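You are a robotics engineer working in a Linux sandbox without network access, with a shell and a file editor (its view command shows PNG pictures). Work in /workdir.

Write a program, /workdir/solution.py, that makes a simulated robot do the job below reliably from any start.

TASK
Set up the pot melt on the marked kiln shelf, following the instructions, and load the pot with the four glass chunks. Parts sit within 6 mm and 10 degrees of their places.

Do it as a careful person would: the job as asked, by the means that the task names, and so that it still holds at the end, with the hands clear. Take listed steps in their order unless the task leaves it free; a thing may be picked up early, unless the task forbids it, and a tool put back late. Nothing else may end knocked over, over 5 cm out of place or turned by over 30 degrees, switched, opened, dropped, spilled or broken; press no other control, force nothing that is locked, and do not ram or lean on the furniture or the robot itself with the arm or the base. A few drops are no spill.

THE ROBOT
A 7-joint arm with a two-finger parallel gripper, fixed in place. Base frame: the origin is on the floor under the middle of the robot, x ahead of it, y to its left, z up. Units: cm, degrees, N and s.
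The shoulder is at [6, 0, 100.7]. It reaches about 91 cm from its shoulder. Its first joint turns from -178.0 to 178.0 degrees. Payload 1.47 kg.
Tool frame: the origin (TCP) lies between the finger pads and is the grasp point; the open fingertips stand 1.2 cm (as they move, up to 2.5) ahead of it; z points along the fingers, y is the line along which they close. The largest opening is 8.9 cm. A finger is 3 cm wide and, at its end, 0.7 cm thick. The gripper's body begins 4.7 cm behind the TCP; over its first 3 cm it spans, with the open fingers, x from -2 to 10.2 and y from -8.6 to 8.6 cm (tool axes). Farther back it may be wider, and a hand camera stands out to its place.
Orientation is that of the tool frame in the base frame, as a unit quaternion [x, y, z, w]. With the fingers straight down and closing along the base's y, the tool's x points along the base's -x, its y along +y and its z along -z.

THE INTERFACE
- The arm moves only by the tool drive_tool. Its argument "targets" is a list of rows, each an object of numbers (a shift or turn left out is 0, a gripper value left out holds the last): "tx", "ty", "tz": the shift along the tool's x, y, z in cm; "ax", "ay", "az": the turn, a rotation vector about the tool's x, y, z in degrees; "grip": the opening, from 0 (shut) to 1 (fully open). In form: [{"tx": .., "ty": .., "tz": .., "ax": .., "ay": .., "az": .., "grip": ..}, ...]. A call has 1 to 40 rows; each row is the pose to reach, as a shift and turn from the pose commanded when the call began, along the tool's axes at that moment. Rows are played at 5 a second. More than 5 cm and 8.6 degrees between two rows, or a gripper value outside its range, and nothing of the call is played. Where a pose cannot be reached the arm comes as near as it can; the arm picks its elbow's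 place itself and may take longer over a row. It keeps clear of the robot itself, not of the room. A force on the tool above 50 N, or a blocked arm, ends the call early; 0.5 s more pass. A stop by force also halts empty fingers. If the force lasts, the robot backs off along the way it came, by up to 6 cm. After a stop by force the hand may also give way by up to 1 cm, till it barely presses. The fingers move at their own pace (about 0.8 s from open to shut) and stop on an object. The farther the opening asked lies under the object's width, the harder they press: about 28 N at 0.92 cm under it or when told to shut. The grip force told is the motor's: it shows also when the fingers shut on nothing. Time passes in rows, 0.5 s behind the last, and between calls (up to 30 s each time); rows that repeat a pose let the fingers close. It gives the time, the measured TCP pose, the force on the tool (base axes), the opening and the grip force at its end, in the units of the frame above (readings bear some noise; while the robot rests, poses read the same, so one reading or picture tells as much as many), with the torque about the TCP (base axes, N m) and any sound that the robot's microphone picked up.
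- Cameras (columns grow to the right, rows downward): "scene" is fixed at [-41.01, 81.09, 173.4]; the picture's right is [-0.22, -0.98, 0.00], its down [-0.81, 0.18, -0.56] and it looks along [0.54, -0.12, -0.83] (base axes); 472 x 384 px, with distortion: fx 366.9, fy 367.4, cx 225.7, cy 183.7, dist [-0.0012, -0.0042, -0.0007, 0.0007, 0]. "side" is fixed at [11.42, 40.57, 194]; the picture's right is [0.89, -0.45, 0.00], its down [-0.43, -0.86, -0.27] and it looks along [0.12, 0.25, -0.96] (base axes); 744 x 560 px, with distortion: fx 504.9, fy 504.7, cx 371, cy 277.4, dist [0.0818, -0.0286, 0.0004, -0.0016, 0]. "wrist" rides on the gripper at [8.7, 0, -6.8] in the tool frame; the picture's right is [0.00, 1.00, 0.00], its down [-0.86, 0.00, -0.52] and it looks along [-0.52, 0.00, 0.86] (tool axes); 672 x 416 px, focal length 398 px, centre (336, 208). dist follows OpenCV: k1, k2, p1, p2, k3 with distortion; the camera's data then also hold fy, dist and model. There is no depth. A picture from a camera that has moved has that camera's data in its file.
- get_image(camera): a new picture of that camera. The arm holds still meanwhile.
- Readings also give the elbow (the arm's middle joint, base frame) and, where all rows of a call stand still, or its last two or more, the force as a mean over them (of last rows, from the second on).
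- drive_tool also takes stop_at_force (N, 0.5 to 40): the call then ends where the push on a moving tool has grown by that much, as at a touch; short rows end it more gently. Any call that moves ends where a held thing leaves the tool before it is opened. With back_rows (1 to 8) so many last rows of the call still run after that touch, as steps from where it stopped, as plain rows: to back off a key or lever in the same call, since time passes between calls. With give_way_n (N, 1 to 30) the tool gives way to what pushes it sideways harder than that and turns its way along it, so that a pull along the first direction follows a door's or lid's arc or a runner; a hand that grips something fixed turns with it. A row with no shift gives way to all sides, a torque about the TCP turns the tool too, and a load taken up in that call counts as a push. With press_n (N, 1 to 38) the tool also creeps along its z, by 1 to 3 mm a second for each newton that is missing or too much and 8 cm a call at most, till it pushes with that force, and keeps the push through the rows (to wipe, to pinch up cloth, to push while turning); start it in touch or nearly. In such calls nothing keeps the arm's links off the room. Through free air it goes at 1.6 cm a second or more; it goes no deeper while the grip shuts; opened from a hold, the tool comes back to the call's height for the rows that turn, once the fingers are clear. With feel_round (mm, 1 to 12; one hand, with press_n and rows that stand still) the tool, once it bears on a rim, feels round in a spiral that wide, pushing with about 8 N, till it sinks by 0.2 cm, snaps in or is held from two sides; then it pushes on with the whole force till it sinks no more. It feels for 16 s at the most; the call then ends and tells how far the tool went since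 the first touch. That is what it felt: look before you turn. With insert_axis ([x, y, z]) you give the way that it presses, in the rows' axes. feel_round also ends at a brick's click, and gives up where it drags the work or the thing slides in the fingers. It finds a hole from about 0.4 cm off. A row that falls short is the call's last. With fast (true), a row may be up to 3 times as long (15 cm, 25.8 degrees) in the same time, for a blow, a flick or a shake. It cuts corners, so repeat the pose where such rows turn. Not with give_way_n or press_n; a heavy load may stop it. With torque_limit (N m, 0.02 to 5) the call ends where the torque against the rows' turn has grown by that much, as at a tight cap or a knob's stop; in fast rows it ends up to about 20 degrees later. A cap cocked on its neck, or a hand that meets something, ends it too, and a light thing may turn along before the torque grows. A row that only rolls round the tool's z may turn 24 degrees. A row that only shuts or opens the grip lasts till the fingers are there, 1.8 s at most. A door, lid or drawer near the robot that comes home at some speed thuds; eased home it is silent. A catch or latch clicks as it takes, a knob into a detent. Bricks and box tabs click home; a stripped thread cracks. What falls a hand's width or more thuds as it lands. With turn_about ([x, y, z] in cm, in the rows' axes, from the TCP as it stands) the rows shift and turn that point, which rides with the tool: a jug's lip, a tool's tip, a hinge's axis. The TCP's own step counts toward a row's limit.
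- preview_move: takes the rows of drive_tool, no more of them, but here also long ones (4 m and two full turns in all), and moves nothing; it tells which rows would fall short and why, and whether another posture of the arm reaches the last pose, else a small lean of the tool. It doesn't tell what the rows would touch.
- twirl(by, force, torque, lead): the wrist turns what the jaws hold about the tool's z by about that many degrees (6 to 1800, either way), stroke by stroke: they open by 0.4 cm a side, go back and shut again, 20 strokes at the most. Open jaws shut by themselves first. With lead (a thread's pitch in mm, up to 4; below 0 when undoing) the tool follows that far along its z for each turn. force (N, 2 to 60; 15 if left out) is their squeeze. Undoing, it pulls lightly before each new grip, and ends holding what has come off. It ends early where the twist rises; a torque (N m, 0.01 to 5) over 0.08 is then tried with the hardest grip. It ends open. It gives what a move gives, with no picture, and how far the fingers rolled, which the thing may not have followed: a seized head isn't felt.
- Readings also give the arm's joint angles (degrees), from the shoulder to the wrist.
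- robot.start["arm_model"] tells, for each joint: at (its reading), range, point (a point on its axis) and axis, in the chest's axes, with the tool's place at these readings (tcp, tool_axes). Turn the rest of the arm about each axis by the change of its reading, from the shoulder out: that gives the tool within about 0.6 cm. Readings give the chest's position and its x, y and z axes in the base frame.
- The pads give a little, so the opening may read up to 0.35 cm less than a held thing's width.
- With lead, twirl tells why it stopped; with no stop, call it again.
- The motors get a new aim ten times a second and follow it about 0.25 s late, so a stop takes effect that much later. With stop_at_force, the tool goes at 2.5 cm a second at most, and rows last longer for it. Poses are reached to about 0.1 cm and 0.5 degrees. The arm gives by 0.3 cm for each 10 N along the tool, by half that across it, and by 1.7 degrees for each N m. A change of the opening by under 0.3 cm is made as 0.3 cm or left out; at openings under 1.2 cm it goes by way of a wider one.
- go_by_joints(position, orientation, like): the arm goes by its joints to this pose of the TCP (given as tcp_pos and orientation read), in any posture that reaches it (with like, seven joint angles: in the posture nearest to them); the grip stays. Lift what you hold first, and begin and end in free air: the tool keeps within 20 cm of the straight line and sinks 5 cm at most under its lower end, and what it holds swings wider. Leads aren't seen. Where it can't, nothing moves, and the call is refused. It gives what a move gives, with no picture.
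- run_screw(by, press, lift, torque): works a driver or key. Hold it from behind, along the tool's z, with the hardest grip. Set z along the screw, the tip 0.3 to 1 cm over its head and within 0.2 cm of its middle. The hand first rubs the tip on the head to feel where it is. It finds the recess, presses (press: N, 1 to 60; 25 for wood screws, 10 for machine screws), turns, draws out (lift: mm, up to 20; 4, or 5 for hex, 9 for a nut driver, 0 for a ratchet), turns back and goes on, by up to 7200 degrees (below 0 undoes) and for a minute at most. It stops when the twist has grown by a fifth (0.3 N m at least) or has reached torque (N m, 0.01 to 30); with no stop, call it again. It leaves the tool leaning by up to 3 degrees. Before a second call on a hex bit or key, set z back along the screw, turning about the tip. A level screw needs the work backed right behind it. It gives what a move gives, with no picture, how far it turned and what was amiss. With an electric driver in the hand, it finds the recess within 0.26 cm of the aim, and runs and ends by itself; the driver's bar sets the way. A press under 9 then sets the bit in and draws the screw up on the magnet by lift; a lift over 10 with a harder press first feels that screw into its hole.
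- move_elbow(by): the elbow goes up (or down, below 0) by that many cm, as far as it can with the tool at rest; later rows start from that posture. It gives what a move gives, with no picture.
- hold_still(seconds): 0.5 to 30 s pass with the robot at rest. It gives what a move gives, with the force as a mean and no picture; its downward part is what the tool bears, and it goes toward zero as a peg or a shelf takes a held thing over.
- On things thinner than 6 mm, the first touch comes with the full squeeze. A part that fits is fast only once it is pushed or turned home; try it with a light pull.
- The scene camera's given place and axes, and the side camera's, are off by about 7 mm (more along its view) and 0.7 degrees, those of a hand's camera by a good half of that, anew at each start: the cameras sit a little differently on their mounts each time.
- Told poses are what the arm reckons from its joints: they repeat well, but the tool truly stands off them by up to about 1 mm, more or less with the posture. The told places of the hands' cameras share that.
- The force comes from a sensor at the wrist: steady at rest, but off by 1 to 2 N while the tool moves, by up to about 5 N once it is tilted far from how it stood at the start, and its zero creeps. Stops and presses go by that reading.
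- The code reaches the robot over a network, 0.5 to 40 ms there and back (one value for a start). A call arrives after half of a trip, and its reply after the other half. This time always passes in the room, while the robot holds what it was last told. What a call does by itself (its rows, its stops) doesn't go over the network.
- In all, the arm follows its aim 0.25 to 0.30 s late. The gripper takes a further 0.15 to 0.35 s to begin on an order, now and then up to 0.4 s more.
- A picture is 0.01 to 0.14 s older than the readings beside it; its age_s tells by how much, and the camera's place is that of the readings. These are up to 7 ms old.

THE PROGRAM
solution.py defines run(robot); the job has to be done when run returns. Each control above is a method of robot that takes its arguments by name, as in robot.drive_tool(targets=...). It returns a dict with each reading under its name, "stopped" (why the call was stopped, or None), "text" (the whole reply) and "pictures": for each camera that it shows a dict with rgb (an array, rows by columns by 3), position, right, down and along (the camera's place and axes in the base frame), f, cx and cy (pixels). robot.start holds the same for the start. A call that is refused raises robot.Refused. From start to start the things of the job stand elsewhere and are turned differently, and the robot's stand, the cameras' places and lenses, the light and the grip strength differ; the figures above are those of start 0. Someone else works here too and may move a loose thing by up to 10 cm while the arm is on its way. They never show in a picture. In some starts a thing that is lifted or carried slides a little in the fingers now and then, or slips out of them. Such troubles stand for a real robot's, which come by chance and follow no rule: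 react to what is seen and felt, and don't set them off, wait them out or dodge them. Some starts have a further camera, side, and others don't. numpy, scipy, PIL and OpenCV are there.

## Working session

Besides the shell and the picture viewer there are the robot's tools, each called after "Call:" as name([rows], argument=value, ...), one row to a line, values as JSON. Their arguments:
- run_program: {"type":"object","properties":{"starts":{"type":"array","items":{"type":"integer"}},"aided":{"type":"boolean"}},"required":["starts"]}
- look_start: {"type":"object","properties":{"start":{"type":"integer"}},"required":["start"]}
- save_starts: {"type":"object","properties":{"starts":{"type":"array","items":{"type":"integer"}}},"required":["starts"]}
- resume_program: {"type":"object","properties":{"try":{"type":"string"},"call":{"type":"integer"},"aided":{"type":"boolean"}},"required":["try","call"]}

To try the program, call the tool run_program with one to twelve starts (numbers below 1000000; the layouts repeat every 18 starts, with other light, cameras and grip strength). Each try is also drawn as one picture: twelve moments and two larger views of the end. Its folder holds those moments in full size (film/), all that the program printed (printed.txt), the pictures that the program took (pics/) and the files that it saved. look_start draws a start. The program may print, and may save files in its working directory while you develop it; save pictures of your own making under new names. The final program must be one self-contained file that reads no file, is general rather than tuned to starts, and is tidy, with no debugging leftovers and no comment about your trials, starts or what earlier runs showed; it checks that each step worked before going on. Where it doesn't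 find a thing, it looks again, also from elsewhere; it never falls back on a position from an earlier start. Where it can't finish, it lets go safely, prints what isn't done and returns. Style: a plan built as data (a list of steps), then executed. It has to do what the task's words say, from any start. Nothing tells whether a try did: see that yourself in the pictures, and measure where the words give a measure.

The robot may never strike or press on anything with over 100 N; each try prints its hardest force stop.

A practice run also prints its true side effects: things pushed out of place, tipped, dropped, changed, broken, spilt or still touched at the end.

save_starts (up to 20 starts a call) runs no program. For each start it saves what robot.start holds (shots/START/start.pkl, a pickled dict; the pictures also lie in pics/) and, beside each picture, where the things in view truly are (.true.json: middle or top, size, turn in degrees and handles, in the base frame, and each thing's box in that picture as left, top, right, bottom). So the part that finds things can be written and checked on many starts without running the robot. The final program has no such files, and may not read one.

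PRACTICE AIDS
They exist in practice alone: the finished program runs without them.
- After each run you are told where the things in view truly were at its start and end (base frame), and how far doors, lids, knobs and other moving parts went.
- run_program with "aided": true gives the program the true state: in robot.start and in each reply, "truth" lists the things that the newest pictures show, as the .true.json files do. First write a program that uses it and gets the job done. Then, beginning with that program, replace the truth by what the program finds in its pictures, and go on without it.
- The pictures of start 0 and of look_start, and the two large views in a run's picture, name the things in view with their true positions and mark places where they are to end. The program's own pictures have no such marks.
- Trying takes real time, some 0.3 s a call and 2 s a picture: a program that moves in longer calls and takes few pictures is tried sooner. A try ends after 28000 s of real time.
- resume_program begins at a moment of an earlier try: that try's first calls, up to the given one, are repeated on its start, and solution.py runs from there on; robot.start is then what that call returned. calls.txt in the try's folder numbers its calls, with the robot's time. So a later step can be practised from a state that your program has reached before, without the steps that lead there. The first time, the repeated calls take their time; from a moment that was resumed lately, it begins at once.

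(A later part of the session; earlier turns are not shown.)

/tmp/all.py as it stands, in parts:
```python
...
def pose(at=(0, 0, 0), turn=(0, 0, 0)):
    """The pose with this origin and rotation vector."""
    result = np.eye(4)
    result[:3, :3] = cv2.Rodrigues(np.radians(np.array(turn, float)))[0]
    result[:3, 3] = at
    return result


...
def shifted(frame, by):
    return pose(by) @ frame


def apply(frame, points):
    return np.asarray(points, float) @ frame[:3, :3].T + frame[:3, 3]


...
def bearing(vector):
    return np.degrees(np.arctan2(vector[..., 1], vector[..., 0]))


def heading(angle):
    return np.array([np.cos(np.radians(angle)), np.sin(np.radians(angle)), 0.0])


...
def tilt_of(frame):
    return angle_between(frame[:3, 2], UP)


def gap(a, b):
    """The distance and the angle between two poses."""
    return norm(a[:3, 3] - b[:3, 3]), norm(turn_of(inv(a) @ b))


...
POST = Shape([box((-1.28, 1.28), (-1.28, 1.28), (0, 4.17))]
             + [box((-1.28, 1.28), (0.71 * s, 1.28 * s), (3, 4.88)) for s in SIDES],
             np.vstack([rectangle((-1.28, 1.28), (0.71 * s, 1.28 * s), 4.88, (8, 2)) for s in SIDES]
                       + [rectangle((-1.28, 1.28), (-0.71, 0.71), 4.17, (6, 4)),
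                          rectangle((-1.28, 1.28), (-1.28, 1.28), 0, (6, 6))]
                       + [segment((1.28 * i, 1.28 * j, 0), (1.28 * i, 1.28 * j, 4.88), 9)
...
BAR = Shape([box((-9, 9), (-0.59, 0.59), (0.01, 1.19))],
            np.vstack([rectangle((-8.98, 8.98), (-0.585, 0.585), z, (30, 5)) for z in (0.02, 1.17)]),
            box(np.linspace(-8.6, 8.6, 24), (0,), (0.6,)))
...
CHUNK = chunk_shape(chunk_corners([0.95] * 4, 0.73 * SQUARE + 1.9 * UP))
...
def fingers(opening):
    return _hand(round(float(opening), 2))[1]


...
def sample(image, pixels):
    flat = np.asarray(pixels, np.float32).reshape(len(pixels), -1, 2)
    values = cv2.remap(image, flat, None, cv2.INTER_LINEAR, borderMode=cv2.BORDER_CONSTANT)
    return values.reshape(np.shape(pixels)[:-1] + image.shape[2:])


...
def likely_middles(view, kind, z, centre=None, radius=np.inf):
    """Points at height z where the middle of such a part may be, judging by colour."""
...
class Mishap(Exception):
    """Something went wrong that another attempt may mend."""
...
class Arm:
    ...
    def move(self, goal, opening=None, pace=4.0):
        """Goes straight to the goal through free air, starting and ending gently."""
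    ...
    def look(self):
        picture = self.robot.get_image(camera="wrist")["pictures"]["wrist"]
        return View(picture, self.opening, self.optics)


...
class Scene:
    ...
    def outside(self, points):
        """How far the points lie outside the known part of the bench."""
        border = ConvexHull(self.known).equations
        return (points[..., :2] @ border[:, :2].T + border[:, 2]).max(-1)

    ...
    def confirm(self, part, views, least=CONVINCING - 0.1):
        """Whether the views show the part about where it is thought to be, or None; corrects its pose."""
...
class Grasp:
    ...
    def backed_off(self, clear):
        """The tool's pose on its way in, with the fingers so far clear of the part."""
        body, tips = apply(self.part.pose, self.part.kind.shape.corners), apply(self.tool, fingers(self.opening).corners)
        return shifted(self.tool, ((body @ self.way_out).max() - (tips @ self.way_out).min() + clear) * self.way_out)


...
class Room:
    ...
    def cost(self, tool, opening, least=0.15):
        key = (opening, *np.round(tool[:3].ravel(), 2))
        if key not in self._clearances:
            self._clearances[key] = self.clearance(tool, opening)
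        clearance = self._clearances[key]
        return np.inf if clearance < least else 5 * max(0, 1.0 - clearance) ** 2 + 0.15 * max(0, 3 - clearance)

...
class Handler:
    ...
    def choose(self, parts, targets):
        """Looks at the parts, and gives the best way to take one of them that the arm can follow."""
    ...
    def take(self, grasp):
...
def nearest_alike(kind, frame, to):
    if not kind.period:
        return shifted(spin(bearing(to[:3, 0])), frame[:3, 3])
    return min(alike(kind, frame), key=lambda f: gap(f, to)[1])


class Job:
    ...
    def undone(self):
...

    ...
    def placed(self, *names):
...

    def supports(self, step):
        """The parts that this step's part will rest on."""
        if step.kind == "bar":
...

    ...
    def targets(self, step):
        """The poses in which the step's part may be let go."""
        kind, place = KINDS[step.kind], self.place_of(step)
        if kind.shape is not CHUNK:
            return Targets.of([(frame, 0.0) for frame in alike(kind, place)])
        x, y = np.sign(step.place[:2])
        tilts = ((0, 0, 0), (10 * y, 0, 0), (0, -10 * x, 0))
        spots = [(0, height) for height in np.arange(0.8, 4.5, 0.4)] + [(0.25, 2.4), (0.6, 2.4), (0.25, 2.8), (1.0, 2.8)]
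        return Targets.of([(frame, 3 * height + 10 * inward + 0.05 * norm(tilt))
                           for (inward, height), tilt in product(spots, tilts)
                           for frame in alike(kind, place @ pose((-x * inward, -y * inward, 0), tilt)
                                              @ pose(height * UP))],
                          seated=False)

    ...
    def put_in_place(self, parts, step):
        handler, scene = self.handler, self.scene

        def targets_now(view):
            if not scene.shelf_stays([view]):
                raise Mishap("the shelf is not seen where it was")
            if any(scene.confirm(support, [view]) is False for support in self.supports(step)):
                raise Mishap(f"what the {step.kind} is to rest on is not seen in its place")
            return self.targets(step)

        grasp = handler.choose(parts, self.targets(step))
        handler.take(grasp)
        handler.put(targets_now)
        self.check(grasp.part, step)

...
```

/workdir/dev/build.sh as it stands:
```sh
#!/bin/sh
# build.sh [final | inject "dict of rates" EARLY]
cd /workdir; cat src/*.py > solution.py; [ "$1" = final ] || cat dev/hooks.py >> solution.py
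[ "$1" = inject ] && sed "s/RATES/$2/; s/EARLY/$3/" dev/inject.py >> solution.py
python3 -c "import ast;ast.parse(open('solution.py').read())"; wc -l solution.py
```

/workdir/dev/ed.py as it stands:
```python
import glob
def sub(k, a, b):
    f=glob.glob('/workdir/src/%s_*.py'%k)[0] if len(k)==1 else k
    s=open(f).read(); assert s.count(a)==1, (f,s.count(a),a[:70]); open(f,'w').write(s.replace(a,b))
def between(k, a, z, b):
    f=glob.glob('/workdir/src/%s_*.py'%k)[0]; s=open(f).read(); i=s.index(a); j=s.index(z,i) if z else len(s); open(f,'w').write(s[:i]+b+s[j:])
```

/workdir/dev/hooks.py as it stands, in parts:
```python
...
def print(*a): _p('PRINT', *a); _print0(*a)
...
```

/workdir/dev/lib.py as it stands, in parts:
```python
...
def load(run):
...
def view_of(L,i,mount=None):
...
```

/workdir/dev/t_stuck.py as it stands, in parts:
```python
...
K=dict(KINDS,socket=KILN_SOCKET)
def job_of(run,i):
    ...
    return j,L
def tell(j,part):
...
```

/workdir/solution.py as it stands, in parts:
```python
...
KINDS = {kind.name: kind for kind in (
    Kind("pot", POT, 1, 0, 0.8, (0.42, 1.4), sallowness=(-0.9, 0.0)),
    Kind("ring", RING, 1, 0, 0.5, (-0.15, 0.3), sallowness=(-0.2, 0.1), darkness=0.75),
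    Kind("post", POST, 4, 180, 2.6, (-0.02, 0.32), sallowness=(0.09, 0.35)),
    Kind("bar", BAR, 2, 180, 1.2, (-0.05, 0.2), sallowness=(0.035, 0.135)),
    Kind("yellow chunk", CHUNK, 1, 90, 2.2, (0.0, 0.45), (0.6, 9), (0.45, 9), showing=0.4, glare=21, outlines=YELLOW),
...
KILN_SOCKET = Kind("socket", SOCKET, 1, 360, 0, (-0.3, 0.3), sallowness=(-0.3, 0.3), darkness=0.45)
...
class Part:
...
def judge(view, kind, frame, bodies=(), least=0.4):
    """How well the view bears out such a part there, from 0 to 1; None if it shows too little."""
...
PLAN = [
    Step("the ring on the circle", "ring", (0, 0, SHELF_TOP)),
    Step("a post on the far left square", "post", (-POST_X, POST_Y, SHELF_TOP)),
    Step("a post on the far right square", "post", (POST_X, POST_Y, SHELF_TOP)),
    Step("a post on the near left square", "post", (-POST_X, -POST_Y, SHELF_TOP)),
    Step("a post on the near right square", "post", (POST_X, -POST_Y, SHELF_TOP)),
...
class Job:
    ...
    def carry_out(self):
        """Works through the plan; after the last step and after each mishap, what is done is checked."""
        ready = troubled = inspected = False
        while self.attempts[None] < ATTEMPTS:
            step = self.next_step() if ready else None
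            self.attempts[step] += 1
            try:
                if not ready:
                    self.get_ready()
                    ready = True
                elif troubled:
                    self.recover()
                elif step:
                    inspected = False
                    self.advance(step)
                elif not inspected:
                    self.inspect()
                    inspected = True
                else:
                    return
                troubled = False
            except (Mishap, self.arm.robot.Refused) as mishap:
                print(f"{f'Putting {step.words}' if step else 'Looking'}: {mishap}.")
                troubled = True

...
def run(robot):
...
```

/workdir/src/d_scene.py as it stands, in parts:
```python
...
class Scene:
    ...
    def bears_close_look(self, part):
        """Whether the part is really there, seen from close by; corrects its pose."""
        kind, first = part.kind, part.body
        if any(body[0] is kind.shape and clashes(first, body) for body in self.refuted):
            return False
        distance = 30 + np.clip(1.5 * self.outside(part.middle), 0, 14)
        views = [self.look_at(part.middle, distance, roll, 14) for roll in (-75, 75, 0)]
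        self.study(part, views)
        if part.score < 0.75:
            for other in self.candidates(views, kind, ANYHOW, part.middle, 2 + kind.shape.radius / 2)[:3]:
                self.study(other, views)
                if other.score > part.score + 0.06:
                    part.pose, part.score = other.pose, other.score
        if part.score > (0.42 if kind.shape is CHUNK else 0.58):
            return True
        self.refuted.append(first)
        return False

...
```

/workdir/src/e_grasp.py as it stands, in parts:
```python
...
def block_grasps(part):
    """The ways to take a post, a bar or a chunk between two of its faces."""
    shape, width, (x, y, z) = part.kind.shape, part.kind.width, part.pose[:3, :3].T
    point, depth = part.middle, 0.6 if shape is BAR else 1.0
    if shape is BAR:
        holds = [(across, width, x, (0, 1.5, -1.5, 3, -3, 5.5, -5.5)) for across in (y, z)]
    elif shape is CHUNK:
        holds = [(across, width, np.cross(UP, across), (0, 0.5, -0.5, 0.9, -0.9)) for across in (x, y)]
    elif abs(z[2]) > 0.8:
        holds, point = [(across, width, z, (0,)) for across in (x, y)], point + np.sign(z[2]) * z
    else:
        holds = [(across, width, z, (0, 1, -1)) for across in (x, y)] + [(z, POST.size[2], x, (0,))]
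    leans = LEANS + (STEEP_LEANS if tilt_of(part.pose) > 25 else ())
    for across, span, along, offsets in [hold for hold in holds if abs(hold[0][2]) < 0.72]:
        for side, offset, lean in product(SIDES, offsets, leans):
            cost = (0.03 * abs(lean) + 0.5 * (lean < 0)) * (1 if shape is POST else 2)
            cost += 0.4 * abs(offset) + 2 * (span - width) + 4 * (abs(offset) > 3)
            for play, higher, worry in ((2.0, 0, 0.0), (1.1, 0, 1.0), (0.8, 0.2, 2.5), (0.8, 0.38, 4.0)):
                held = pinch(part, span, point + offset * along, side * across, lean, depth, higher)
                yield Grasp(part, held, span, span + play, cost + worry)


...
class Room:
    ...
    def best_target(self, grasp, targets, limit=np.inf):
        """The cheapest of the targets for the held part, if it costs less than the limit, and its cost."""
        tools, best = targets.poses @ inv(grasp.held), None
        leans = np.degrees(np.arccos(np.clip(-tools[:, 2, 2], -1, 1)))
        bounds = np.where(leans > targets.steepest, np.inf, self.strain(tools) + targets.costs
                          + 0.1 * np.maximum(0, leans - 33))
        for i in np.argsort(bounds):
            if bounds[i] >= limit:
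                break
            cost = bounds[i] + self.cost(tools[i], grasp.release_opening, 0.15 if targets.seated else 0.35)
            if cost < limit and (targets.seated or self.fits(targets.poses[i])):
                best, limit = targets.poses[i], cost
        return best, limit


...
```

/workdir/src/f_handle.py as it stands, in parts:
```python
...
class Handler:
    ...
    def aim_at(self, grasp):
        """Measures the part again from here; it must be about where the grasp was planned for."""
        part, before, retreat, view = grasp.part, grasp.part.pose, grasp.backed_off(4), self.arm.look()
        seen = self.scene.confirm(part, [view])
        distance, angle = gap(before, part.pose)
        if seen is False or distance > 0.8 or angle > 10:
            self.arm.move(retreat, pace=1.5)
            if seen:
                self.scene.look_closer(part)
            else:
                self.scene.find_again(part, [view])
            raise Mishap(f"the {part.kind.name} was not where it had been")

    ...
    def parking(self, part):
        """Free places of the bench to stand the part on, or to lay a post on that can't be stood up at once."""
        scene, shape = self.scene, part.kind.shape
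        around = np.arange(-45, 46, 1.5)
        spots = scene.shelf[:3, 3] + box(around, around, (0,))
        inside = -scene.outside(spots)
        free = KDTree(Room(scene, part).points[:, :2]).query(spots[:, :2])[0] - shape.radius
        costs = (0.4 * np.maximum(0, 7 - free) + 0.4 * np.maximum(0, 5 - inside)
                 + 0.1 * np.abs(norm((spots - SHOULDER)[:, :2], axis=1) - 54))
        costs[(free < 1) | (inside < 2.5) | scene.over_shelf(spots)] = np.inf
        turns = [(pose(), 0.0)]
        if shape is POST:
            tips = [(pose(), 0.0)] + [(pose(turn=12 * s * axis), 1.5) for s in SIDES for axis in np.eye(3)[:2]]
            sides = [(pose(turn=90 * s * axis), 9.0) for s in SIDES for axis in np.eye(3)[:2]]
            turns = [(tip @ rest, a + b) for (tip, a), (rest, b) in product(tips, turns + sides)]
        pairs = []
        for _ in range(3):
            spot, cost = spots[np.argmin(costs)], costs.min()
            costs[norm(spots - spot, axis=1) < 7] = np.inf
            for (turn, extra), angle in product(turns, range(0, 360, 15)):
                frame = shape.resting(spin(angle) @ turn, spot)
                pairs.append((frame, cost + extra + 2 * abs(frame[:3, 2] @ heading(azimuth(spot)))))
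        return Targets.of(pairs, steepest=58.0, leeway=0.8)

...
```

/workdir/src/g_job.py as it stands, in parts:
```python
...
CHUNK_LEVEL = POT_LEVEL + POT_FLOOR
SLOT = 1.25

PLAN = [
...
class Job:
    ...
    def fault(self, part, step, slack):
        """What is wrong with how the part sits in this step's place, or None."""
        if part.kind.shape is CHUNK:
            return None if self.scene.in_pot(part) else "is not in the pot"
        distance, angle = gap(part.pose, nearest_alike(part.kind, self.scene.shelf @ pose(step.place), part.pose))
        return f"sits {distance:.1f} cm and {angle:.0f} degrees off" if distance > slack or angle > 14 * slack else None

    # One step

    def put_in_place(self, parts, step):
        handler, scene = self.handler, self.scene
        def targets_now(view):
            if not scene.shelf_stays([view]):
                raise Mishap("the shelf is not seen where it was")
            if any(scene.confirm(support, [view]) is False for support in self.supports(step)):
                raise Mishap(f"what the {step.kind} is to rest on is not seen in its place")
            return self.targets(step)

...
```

```bash
cd /workdir/dev; python3 - <<'E'
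from ed import *
sub('g','''        distance, angle = gap(part.pose, nearest_alike(part.kind, self.scene.shelf @ pose(step.place), part.pose))
        return f"sits {distance:.1f} cm and {angle:.0f} degrees off" if distance > slack or angle > 14 * slack else None
''','''        distance, angle = gap(part.pose, nearest_alike(part.kind, self.scene.shelf @ pose(step.place), part.pose))
        awaits_bar = step.kind == "post" and all(bar.step.place[1] != step.place[1] for bar in self.placed("bar"))
        if distance > slack or angle > (NOTCH_PLAY if awaits_bar else 14 * slack):
            return f"sits {distance:.1f} cm and {angle:.0f} degrees off"
        return None
''')
sub('g','''SLOT = 1.25
''','''SLOT = 1.25       # the chunks lie side by side, so far from the pot's middle
NOTCH_PLAY = 3.5  # a post that is turned by more leaves the bar no room
''')
sub('g','''            if any(scene.confirm(support, [view]) is False for support in self.supports(step)):
''','''            ahead = [support for support in self.supports(step) if apply(inv(view.tool), support.middle)[0] > -4]
            if any(scene.confirm(support, [view]) is False for support in ahead):
''')
sub('f','''        part, before, retreat, view = grasp.part, grasp.part.pose, grasp.backed_off(4), self.arm.look()
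        seen = self.scene.confirm(part, [view])
        distance, angle = gap(before, part.pose)
        if seen is False or distance > 0.8 or angle > 10:
            self.arm.move(retreat, pace=1.5)
''','''        part, before, retreat, view = grasp.part, grasp.part.pose, grasp.backed_off(4), self.arm.look()
        seen = self.scene.confirm(part, [view])
        distance, angle = gap(before, part.pose)
        if seen is False or distance > 0.8 or angle > 10:
            self.scene.failed.append(before @ inv(grasp.held))
            self.arm.move(retreat, pace=1.5)
''')
sub('e','''        holds = [(across, width, x, (0, 1.5, -1.5, 3, -3, 5.5, -5.5)) for across in (y, z)]
''','''        level = heading(bearing(x) + 90)
        spans = [(y, width), (z, width)] + ([(level, width + 0.25)] if min(abs(y[2]), abs(z[2])) > 0.25 else [])
        holds = [(across, span, x, (0, 1.5, -1.5, 3, -3, 5.5, -5.5)) for across, span in spans]
''')
sub('f','''        turns = [(pose(), 0.0)]
        if shape is POST:
''','''        turns = [(pose(), 0.0)]
        if shape is BAR:
            turns += [(pose(turn=(roll, 0, 0)), 2.0) for roll in (-45, -25, 25, 45)]
        if shape is POST:
''')
sub('d','''        if part.score > (0.42 if kind.shape is CHUNK else 0.58):
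''','''        # Beyond the known part of the bench, any pale strip may look much like a bar.
        if part.score > {CHUNK: 0.42, BAR: 0.72 if self.outside(part.middle) > 3 else 0.58}.get(kind.shape, 0.58):
''')
E
python3 - <<'E'
from t_stuck import *
j,L=job_of('020_start29',132); sc=j.scene
p=[p for p in sc.parts if p.kind.name=='bar' and tilt_of(p.pose)>20][0]
print(tell(j,p))
E
cat t_mc.py; grep -h "not where it had been" /workdir/runs/01[4-6]*/trace.txt /workdir/runs/019*/printed.txt /workdir/runs/021*/printed.txt| grep PRINT | head
```

```text
(['w1.4 cost 2.5 tilt 0/36 roll 104/-1 spare 3.8 ->t0', 'w1.4 cost 2.9 tilt 0/36 roll -76/-105 spare 3.8 ->t0'], '0.3s')
from t_stuck import *
import builtins
rng=np.random.default_rng(int(sys.argv[1])); runs=[r for r in sorted(glob.glob('/workdir/runs/01[4-6]*')) if glob.glob(r+'/log.pkl')]
tally=Counter(); t0=time.time()
for run in runs:
    L=load(run); n=next(i for i,e in enumerate(L) if sum(p[0]!='socket' for p in e['parts'])>=12)
    for trial in range(int(sys.argv[2])):
        j,_=job_of(run,n); sc=j.scene; k=rng.integers(0,12) if trial%2 else rng.integers(1,5); 
        for st in PLAN[:k]:
            P=[p for p in sc.loose() if p.kind.name==st.kind]; p=P[rng.integers(len(P))]; p.pose=sc.shelf@pose(st.place); p.step=st
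        st=PLAN[k]; P=[p for p in sc.loose() if p.kind.name==st.kind]; p=P[rng.integers(len(P))]; shape=p.kind.shape; m0=p.middle*(1,1,0)+sc.level*UP
        for _ in range(200):
            rest=LIES[shape][rng.integers(1,3)] if shape is POST and trial%2==0 else (0,0,0)
            yaw=rng.uniform(0,360) if norm(rest) else bearing(p.pose[:3,0])+rng.uniform(-25,25)
            f=shape.resting(spin(yaw)@pose(turn=rest),m0+rng.uniform(2,10)*heading(rng.uniform(0,360)))
            if not any(clashes((shape,f),b,-0.02) for b in sc.bodies(p)): break
        p.pose=f; res='direct'
        if norm(rest) or not plan_grasps(sc,p,j.targets(st),1):
            try:
                B=j.blockers(p); res='park' if not B else 'blockers'
                if B and not any(plan_grasps(sc,b,j.handler.parking(b),1) for b in B): res='blockers stuck'
            except Mishap: res='STUCK'
            if res!='park': print(run[-11:],st.kind,rest,res,'r %.0f'%norm((p.middle-SHOULDER)[:2]),'shelf',apply(inv(sc.shelf),p.middle).round(1),'out %.0f'%sc.outside(p.middle),[b.kind.name+('*' if b.step else '') for b in B] if res!='STUCK' else '',flush=True)
        tally[st.kind.split()[-1]+(' lying' if norm(rest) else ''),res]+=1
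print(sorted(tally.items()),time.time()-t0)
[533] PRINT Putting the green chunk in the pot: a blue chunk was not where it had been.
[552] PRINT Putting the green chunk in the pot: a blue chunk was not where it had been.
[572] PRINT Putting the green chunk in the pot: a blue chunk was not where it had been.
[206] PRINT Putting a post on the far right square: the post was not where it had been.
[109] PRINT Putting the ring on the circle: the ring was not where it had been.
[561] PRINT Putting the green chunk in the pot: the green chunk was not where it had been.
[251] PRINT Putting a post on the near left square: the post was not where it had been.
[540] PRINT Putting the white chunk in the pot: the white chunk was not where it had been.
[588] PRINT Putting the white chunk in the pot: the white chunk was not where it had been.
[632] PRINT Putting the white chunk in the pot: the white chunk was not where it had been.
```

```bash
cd /workdir/dev; python3 - <<'E'
from ed import *
sub('e','''            cost = bounds[i] + self.cost(tools[i], grasp.release_opening, 0.15 if targets.seated else 0.35)
''','''            cost = bounds[i] + self.cost(tools[i], grasp.release_opening, 0.15 if targets.seated else 0.35)
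            cost += 6 * max(0, self.level - apply(tools[i], fingers(grasp.width).corners)[:, 2].min())
''')
E
python3 - <<'E'
from t_stuck import *
j,L=job_of('020_start29',132); sc=j.scene
p=[p for p in sc.parts if p.kind.name=='bar' and tilt_of(p.pose)>20][0]
print(tell(j,p))
E
python3 t_stuck.py; python3 t_mc.py 5 8 | tail -12; grep -n "INJECT drop bar" /workdir/runs/020_start29/trace.txt; awk '$2>749 && $2<773' /workdir/runs/020_start29/calls.txt
```

```text
(['w1.4 cost 4.9 tilt 8/10 roll -76/-3 spare 4.7 ->t45', 'w1.4 cost 5.4 tilt 8/10 roll -75/-3 spare 4.3 ->t45'], '0.6s')
(['w4.9 cost 16.8 tilt 24/24 roll 3/4 spare 6.8 ->t90', 'w4.9 cost 17.0 tilt 32/32 roll 3/4 spare 9.1 ->t90'], '0.3s') []
(['w4.9 cost 15.4 tilt 1/6 roll -11/6 spare 3.1 ->t90', 'w4.9 cost 15.4 tilt 8/14 roll -11/6 spare 6.4 ->t90'], '0.3s') []
(['w0.8 cost 2.3 tilt 33/33 roll 70/4 spare 19.6 ->t0', 'w0.8 cost 2.3 tilt 34/33 roll 80/4 spare 15.5 ->t0'], '0.1s')
0 mouth -110 (['w0.8 cost 6.7 tilt 48/33 roll 118/-1 spare 27.0 ->t0', 'w0.8 cost 7.3 tilt 50/31 roll -62/-69 spare 26.9 ->t0'], '0.1s')
30 mouth -80 (['w0.8 cost 8.8 tilt 48/33 roll 52/4 spare 9.8 ->t0', 'w0.8 cost 9.1 tilt 47/33 roll 61/4 spare 5.9 ->t0'], '0.1s')
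60 mouth -50 (['w0.8 cost 8.8 tilt 52/33 roll 15/4 spare 3.8 ->t0', 'w0.8 cost 9.0 tilt 47/33 roll 63/-1 spare 3.4 ->t0'], '0.1s')
90 mouth -20 ([], '0.1s')
120 mouth 10 ([], '0.1s')
150 mouth 40 (['w0.8 cost 9.2 tilt 48/33 roll -43/4 spare 2.1 ->t0', 'w0.8 cost 12.2 tilt 47/33 roll -53/4 spare 0.7 ->t0'], '0.1s')
180 mouth 70 (['w0.8 cost 5.0 tilt 47/33 roll -84/4 spare 9.7 ->t0', 'w0.8 cost 5.0 tilt 48/33 roll -75/4 spare 12.4 ->t0'], '0.1s')
210 mouth 100 (['w0.8 cost 4.6 tilt 48/33 roll -71/-1 spare 16.2 ->t0', 'w0.8 cost 4.8 tilt 47/33 roll -80/-1 spare 12.1 ->t0'], '0.1s')
240 mouth 130 (['w0.8 cost 4.5 tilt 48/33 roll -100/-1 spare 25.1 ->t0', 'w0.8 cost 4.8 tilt 47/33 roll -108/-1 spare 21.9 ->t0'], '0.1s')
270 mouth 160 (['w0.8 cost 5.1 tilt 49/31 roll -2/72 spare 32.5 ->t0', 'w0.8 cost 5.3 tilt 50/31 roll -10/72 spare 32.0 ->t0'], '0.1s')
300 mouth -170 (['w0.8 cost 5.1 tilt 49/31 roll 12/-69 spare 31.9 ->t0', 'w0.8 cost 5.4 tilt 50/31 roll 21/-69 spare 32.1 ->t0'], '0.1s')
330 mouth -140 (['w0.8 cost 5.5 tilt 48/33 roll 109/4 spare 27.4 ->t0', 'w0.8 cost 5.6 tilt 52/33 roll 101/4 spare 29.4 ->t0'], '0.1s')
/014_start8 post (0, 0, 0) blockers r 67 shelf [-33.2  -4.7   2.4] out -5 ['post']
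[(('bar', 'direct'), 13), (('chunk', 'direct'), 23), (('post', 'blockers'), 1), (('post', 'direct'), 24), (('post lying', 'park'), 72), (('pot', 'direct'), 5), (('ring', 'direct'), 6)] 78.01229786872864
108:[670] INJECT drop bar [55.5 50.4 80.8] shelf frame [ 1.5  2.9 12.3]
401 750.8 s drive_tool
402 750.8 s get_image
403 763.0 s drive_tool
404 763.1 s get_image
405 767.0 s drive_tool
406 767.1 s get_image
407 770.8 s drive_tool
408 770.9 s get_image
409 772.9 s drive_tool
410 772.9 s get_image
```

```bash
cd /workdir/dev; cat > resume.py <<'E'
# resume.py run pic : dev build that starts from the belief logged at that picture
from t_stuck import *
import subprocess
j,L=job_of(sys.argv[1],int(sys.argv[2])); sc=j.scene
subprocess.run(['/workdir/dev/build.sh'])
A=lambda a:'np.array(%r)'%np.asarray(a).tolist()
s='\n\ndef _ready(self):\n    sc = self.scene; K = dict(KINDS, socket=KILN_SOCKET)\n'
s+='    sc.shelf = %s; sc.known = %s\n'%(A(sc.shelf),A(sc.known[ConvexHull(sc.known).vertices]))
s+='    self.arm.optics.mount = %s; self.arm.optics.bench_colour = %s.astype(np.float32)\n'%(A(L[-1]['mount']),A(L[-1]['colour']))
for p in sc.parts: s+='    sc.parts.append(Part(K[%r], %s, 0.8, 3, %s))\n'%(p.kind.name,A(p.pose),'PLAN[%d]'%PLAN.index(p.step) if p.step else None)
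s+='Job.get_ready = _ready\n'
open('/workdir/solution.py','a').write(s)
E
python3 resume.py 020_start29 132
```

```text
1991 solution.py
```

Call:
resume_program(try="020_start29", call=408, aided=true)

```text
start 29: the program ran to its end; ended at 1157 s after 234 calls; force stops 0; side effects: none; picture: runs/022_start29/film.png
truly, at the start (base frame, cm): marked kiln shelf middle [52.3, 49.5, 69.2], turned -45.0 degrees; steel ring middle [31.9, 53.8, 69.6], turned -39.0 degrees; notched kiln post middle [19.6, 60.1, 71.0], turned -26.0 degrees; notched kiln post middle [23.8, 63.4, 71.0], turned -69.0 degrees; notched kiln post middle [29.4, 64.8, 71.0], turned -41.0 degrees; notched kiln post middle [34.1, 67.3, 71.0], turned -51.0 degrees; ceramic bar middle [57.3, 34.6, 69.1], turned -130.0 degrees; ceramic bar middle [65.4, 36.4, 69.1], turned 45.0 degrees; clay melt pot middle [74.9, 33.2, 71.3], turned -19.0 degrees; blue glass chunk middle [55.9, 24.6, 69.5], turned -63.0 degrees; white glass chunk middle [62.8, 20.3, 69.4], turned -76.0 degrees; green glass chunk middle [67.0, 22.9, 69.5], turned -10.0 degrees; yellow glass chunk middle [46.7, 37.4, 69.5], turned -78.0 degrees
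truly, at the end (base frame, cm): marked kiln shelf middle [52.3, 49.5, 69.2], turned -45.0 degrees; steel ring middle [52.4, 49.5, 71.0], turned -84.0 degrees; notched kiln post middle [59.5, 46.5, 72.4], turned -45.0 degrees; notched kiln post middle [45.2, 52.4, 72.4], turned -45.0 degrees; notched kiln post middle [49.3, 56.5, 72.4], turned -44.0 degrees; notched kiln post middle [55.3, 42.2, 72.4], turned -46.0 degrees; ceramic bar middle [50.2, 47.3, 74.7], turned -45.0 degrees; ceramic bar middle [54.3, 51.6, 74.7], turned 136.0 degrees; clay melt pot middle [52.3, 49.4, 77.5], turned -52.0 degrees; blue glass chunk middle [54.0, 49.3, 77.0], turned -17.0 degrees; white glass chunk middle [52.2, 50.8, 76.8], turned -52.0 degrees; green glass chunk middle [53.0, 47.0, 76.9], turned 136.0 degrees; yellow glass chunk middle [50.8, 49.0, 76.9], turned 44.0 degrees; glass kiln plug middle [49.4, 70.4, 79.5], turned -45.0 degrees; leaflet middle [78.4, 61.9, 81.8], turned -53.0 degrees; glass rod middle [59.6, 93.2, 86.8], turned -45.0 degrees
truly, parts that move: program dial turns from 0 (shut) to 240 (open) degrees: 0 at the start, 0 to 0 on the way, 0 at the end; kiln power switch turns from 0 (shut) to 24 (open) degrees: 0 at the start, 0 to 0 on the way, 0 at the end
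Putting a bar in the far notches: the bar was not where it had been.
The pot melt is set up and loaded.
time 1155.4 calls 156 pics 68 cpu 23
```

```bash
cd /workdir; cut -c1-220 runs/022_start29/trace.txt | head -40; tail -2 runs/022_start29/trace.txt | cut -c1-300; wc -l solution.py; tail -3 solution.py | cut -c1-120
```

```text
[773] bar cost 4.9 open 3.5 tilt 8/10 roll -76/-3 spare 4.7/7.9
[778]   aim pic 1 (54.00 48.63 73.09 y-59.3 t36.4) err [ 0.04 -0.07 -0.03] a-0 tilt145 q [ 25  55  30  65 -18  64 -69]
[800]   CLOSE bar (54.01 48.61 73.06 y-59.2 t36.1) sc 0.81 True err [ 0.04 -0.09 -0.06] a-0 tilt145 pic 5
[800]   !! aim_at the bar was not where it had been
[800] PRINT Putting a bar in the far notches: the bar was not where it had been.
[809] INSPECT pic 8 ring 0.73 post 0.79 post 0.87 post 0.78 post 0.74
[811] bar cost 6.2 open 3.5 tilt 8/10 roll -73/-3 spare 4.0/5.0
[816]   aim pic 10 (53.99 48.63 73.04 y-59.2 t36.1) err [ 0.02 -0.06 -0.08] a-0 tilt145 q [ 27  57  32  62 -21  65 -66]
[821]   aim pic 11 (54.02 48.65 73.04 y-59.2 t36.1) err [ 0.06 -0.05 -0.08] a-0 tilt145 q [ 28  63  30  63 -22  58 -66]
[824]   held pic 12 sc 0.77 [-2.98 -0.34  2.48] (54.00 48.58 76.04 y-59.6 t36.2) err [ 0.04 -0.12 -0.07] a0 tilt145 open 1.64
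[832]   held pic 13 sc 0.78 [-2.98 -0.34  2.48] (25.01 59.95 72.91 y-104.6 t44.8) err [ 0.02 -0.05 -0.06] a0 tilt137 open 1.64
[834]   held pic 14 sc 0.80 [-2.98 -0.34  2.48] (24.94 59.97 70.15 y-105.1 t45.3) err [ 0.06 -0.04 -0.03] a-0 tilt137 open 1.64
[842]    stopped: touch [-0.3, 0.2, 0.9]
[842]   release [0.04 0.06 0.04] a 0.4 z 0.45 q [ 53  63  25  68 -15  56   0]
[869]   CLOSE bar (24.93 60.03 68.47 y75.3 t0.0) sc 0.90 True ? pic 19
[869]   FIND_AGAIN bar (24.96 60.07 68.93 y-104.6 t44.9) missing [] pic 19
[872] bar cost 3.4 open 3.2 tilt 0/0 roll -3/-89 spare 9.4/1.8
[877]   aim pic 21 (24.91 60.02 68.47 y75.2 t0.0) ? q [ 57  47  20  86 -19  50   8]
[881]   aim pic 22 (24.91 60.03 68.47 y75.1 t0.0) ? q [ 59  52  18  85 -20  46   9]
[885]   held pic 23 sc 0.80 [-0.    0.    2.78] (24.99 59.92 71.46 y75.1 t0.4) err [-0.01 -0.18 -0.04] a0 tilt180 open 1.2
[889]   held pic 24 sc 0.83 [-0.    0.    2.78] (54.42 51.50 78.03 y136.0 t0.1) err [ 0.12 -0.1   0.13] a0 tilt180 open 1.2
[892]   held pic 25 sc 0.83 [-0.    0.    2.78] (54.40 51.39 75.41 y136.0 t0.1) err [ 0.2  -0.11  0.21] a-0 tilt180 open 1.2
[894]    stopped: touch [-0.1, 0.5, 0.9]
[894]   release [ 0.04 -0.    0.2 ] a 0.1 z 5.80 q [ 35  67  26  50 -26  68 -80]
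[901]   check pic 26 (-0.03 2.90 5.60 y-179.2 t0.0) err [ 0.05 -0.12 -0.02] a-0 tilt180 sc 0.87
[908] bar cost 0.7 open 3.2 tilt 0/0 roll -16/-88 spare 10.5/7.7
[912]   aim pic 28 (57.28 34.52 68.47 y50.2 t0.0) err [-0.02 -0.08 -0.03] a0 tilt0 q [ 23  44  14  89 -13  48  -9]
[916]   aim pic 29 (57.27 34.54 68.47 y50.2 t0.0) err [-0.03 -0.06 -0.03] a0 tilt0 q [ 23  50  13  89 -14  43  -8]
[920]   held pic 30 sc 0.78 [-0.    0.    2.75] (57.25 34.53 71.53 y50.3 t0.2) err [ 0.05 -0.07 -0.07] a0 tilt0 open 1.2
[926]   held pic 31 sc 0.85 [-0.    0.    2.75] (50.32 47.25 78.09 y135.0 t0.1) err [ 0.02 -0.05 -0.01] a0 tilt0 open 1.2
[928]   held pic 32 sc 0.85 [-0.    0.    2.75] (50.32 47.22 75.42 y135.5 t0.4) err [ 0.01 -0.08  0.02] a0 tilt1 open 1.2
[936]    stopped: touch [-0.4, 0.4, 1.4]
[936]   release [0.01 0.08 0.07] a 0.3 z 5.67 q [ 27  52  29  78 -28  56 -73]
[942]   check pic 33 (0.10 -2.98 5.60 y179.9 t0.0) err [ 0.09 -0.08 -0.02] a0 tilt0 sc 0.87
[949] pot cost 0.2 open 3.0 tilt 9/9 roll -63/-9 spare 3.5/6.1
[953]   aim pic 35 (74.97 33.18 68.48 y0.0 t0.0) err [ 0.07 -0.02 -0.02] a0 tilt0 q [ 18  57  18  61 -23  57 -51]
[958]   aim pic 36 (74.96 33.24 68.48 y-0.0 t0.0) err [ 0.06  0.04 -0.02] a0 tilt0 q [ 19  64  16  60 -24  50 -50]
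[962]   held pic 37 sc 0.77 [-0.04  3.6   5.87] (74.96 33.08 71.46 y-0.1 t0.2) err [ 0.17  0.09 -0.04] a-0 tilt0 open 0.83
[967]   held pic 38 sc 0.80 [-0.05  3.59  5.88] (52.30 49.33 78.53 y-29.5 t0.4) err [ 0.09 -0.06  0.03] a0 tilt0 open 0.83
[969]   held pic 39 sc 0.80 [-0.04  3.59  5.88] (52.41 49.27 76.02 y-30.0 t0.2) err [ 0.01 -0.02  0.02] a0 tilt0 open 0.83
[1155] VERDICT ring 0.10 post 0.07 post 0.15 post 0.15 post 0.16 bar 0.16 bar 0.07 pot 0.10 bl(1.3 1.1 0.1 a28 t82) wh(-1.0 0.8 -0.1 a7 t0) gr(2.3 -1.3 0.0 a1 t106) ye(-0.7 -1.4 0.0 a-1 t0)
[1155] PRINT time 1155.4 calls 156 pics 68 cpu 23
2011 solution.py
    sc.parts.append(Part(K['post'], np.array([[-0.7140875561533623, -0.7000563992597155, -1.5622913355878509e-06, 49.295
    sc.parts.append(Part(K['bar'], np.array([[0.5032158279283316, 0.6514422339890633, 0.5678000055457397, 53.98585921717
Job.get_ready = _ready
```

```bash
cd /workdir; dev/build.sh final; python3 - <<'E'
import ast,re,collections
src=open('solution.py').read(); tree=ast.parse(src)
words=collections.Counter(re.findall(r'[A-Za-z_]\w*',src))
names=set()
for n in ast.walk(tree):
    if isinstance(n,(ast.FunctionDef,ast.ClassDef)): names.add(n.name)
    if isinstance(n,ast.Name) and isinstance(n.ctx,ast.Store): names.add(n.id)
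    if isinstance(n,ast.Attribute) and isinstance(n.ctx,ast.Store): names.add(n.attr)
    if isinstance(n,ast.arg): names.add(n.arg)
    if isinstance(n,ast.alias): names.add(n.asname or n.name)
print('once only:',[n for n in names if words[n]<2])
for f in ast.walk(tree):
    if isinstance(f,ast.FunctionDef):
        st={n.id for n in ast.walk(f) if isinstance(n,ast.Name) and isinstance(n.ctx,ast.Store)}|{a.arg for a in f.args.args}
        ld={n.id for n in ast.walk(f) if isinstance(n,ast.Name) and isinstance(n.ctx,ast.Load)}
        if st-ld-{'_','self'}: print(f.name,st-ld)
for i,l in enumerate(src.split('\n'),1):
    if len(l)>118 or l!=l.rstrip(): print(i,len(l),l[:80])
print(re.findall(r'.*(?:truth|open\(|pickle|imwrite|debug|TODO).*',src))
E
grep -n "print(" solution.py
```

```text
1906 solution.py
once only: []
1257 121         body, tips = apply(self.part.pose, self.part.kind.shape.corners), apply(
1700 121         spots = [(0, height) for height in np.arange(0.8, 4.5, 0.4)] + [(0.25, 2
[]
1046:        print("The shelf is not where it was; looking for it.")
1218:                    print(f"A {part.kind.name} is not seen where it was; looking for it.")
1783:                print(f"Making room: {reason}.")
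1817:            print(f"Putting {step.words}: {reason}; making room first.")
1839:                print(f"A {part.kind.name} is no longer seen in its place.")
1884:                print(f"{f'Putting {step.words}' if step else 'Looking'}: {mishap}.")
1904:        print(f"Taking the hand clear: {mishap}.")
1906:    print("Not done: " + "; ".join(undone) + "." if undone else "The pot melt is set up and loaded.")
```

```bash
cd /workdir/dev; python3 - <<'E'
from lib import *
import os
m=0
for d in sorted(glob.glob('/workdir/runs/01[4-8]*')):
    if not os.path.exists(d+'/log.pkl'): continue
    L=load(d)
    for i in range(1,min(len(L),14)):
        v=view_of(L,i); z=L[-1]['shelf'][2,3]+1
        m=max(m,len(likely_middles(v,KINDS['ring'],z)))
print('most points in one sample call',m)
E
python3 - <<'E'
from ed import *
sub('e','''        body, tips = apply(self.part.pose, self.part.kind.shape.corners), apply(self.tool, fingers(self.opening).corners)
        return shifted(self.tool, ((body @ self.way_out).max() - (tips @ self.way_out).min() + clear) * self.way_out)
''','''        top = (apply(self.part.pose, self.part.kind.shape.corners) @ self.way_out).max()
        tips = (apply(self.tool, fingers(self.opening).corners) @ self.way_out).min()
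        return shifted(self.tool, (top - tips + clear) * self.way_out)
''')
sub('g','''        spots = [(0, height) for height in np.arange(0.8, 4.5, 0.4)] + [(0.25, 2.4), (0.6, 2.4), (0.25, 2.8), (1.0, 2.8)]
''','''        spots = [(0, height) for height in np.arange(0.8, 4.5, 0.4)]
        spots += [(0.25, 2.4), (0.6, 2.4), (0.25, 2.8), (1.0, 2.8)]
''')
sub('g','''        grasp = handler.choose(parts, self.targets(step))
        handler.take(grasp)
''','''        undone = self.undone()
        grasp = handler.choose(parts, self.targets(step))
        if self.undone() != undone:
            raise Mishap("a part that was placed is no longer seen in its place")
        handler.take(grasp)
''')
sub('b','''    values = cv2.remap(image, flat, None, cv2.INTER_LINEAR, borderMode=cv2.BORDER_CONSTANT)
    return values.reshape(np.shape(pixels)[:-1] + image.shape[2:])
''','''    values = [cv2.remap(image, flat[i:i + 30000], None, cv2.INTER_LINEAR, borderMode=cv2.BORDER_CONSTANT)
              for i in range(0, len(flat), 30000)]
    return np.concatenate(values).reshape(np.shape(pixels)[:-1] + image.shape[2:])
''')
E
```

```text
most points in one sample call 23352
```

```bash
cd /workdir/dev; python3 - <<'E'
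from ed import *
sub('g','''            except (Mishap, self.arm.robot.Refused) as mishap:
                print(f"{f'Putting {step.words}' if step else 'Looking'}: {mishap}.")
''','''            except (Mishap, self.arm.robot.Refused, np.linalg.LinAlgError) as mishap:
                doing = f"Putting {step.words}" if step else "Looking"
                print(f"{doing}: {mishap}.")
''')
E
cd /workdir; dev/build.sh final; cp solution.py /tmp/solution_v21.py; cp -r src /tmp/src_v21
cat > dev/judge.py <<'E'
# judge.py < text : measures the end truth lines of run_program replies (pasted)
import sys,re,numpy as np
for l in sys.stdin:
    T=[(n.strip(),np.array(eval(p)),float(a)) for n,p,a in re.findall(r'([a-z ]+) middle (\[[^\]]*\]), turned (-?[\d.]+)',l.split(':',1)[1])]
    sh=[t for t in T if 'shelf' in t[0]][0]; a=np.radians(sh[2]); R=np.array([[np.cos(a),np.sin(a),0],[-np.sin(a),np.cos(a),0],[0,0,1]]); out=[]
    for n,p,y in T:
        c=R@(p-sh[1]); dy=abs((y-sh[2]+90)%180-90)
        if 'chunk' in n: out.append('%s r%.1f z%.1f'%(n[:2],np.hypot(*c[:2]),c[2]-7.7))
        for k,q,z,rnd in (('ring',(0,0),1.8,1),('post',(7.2,2.9),3.2,0),('bar',(0,2.9),5.5,0),('pot',(0,0),8.3,1)):
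            if k in n.split(): out.append('%s %.2f%s'%(k,np.linalg.norm(np.r_[abs(c[:2])-q,c[2]-z]),'' if rnd else '/%.0f'%dy))
    print(l.split(':')[0],*out)
E
ls runs/021_start102; cat runs/021_start102/printed.txt
```

```text
1913 solution.py
calls.txt
film
film.png
pics
printed.txt
solution.py
Putting a post on the near left square: the post was not where it had been.
The pot melt is set up and loaded.
```

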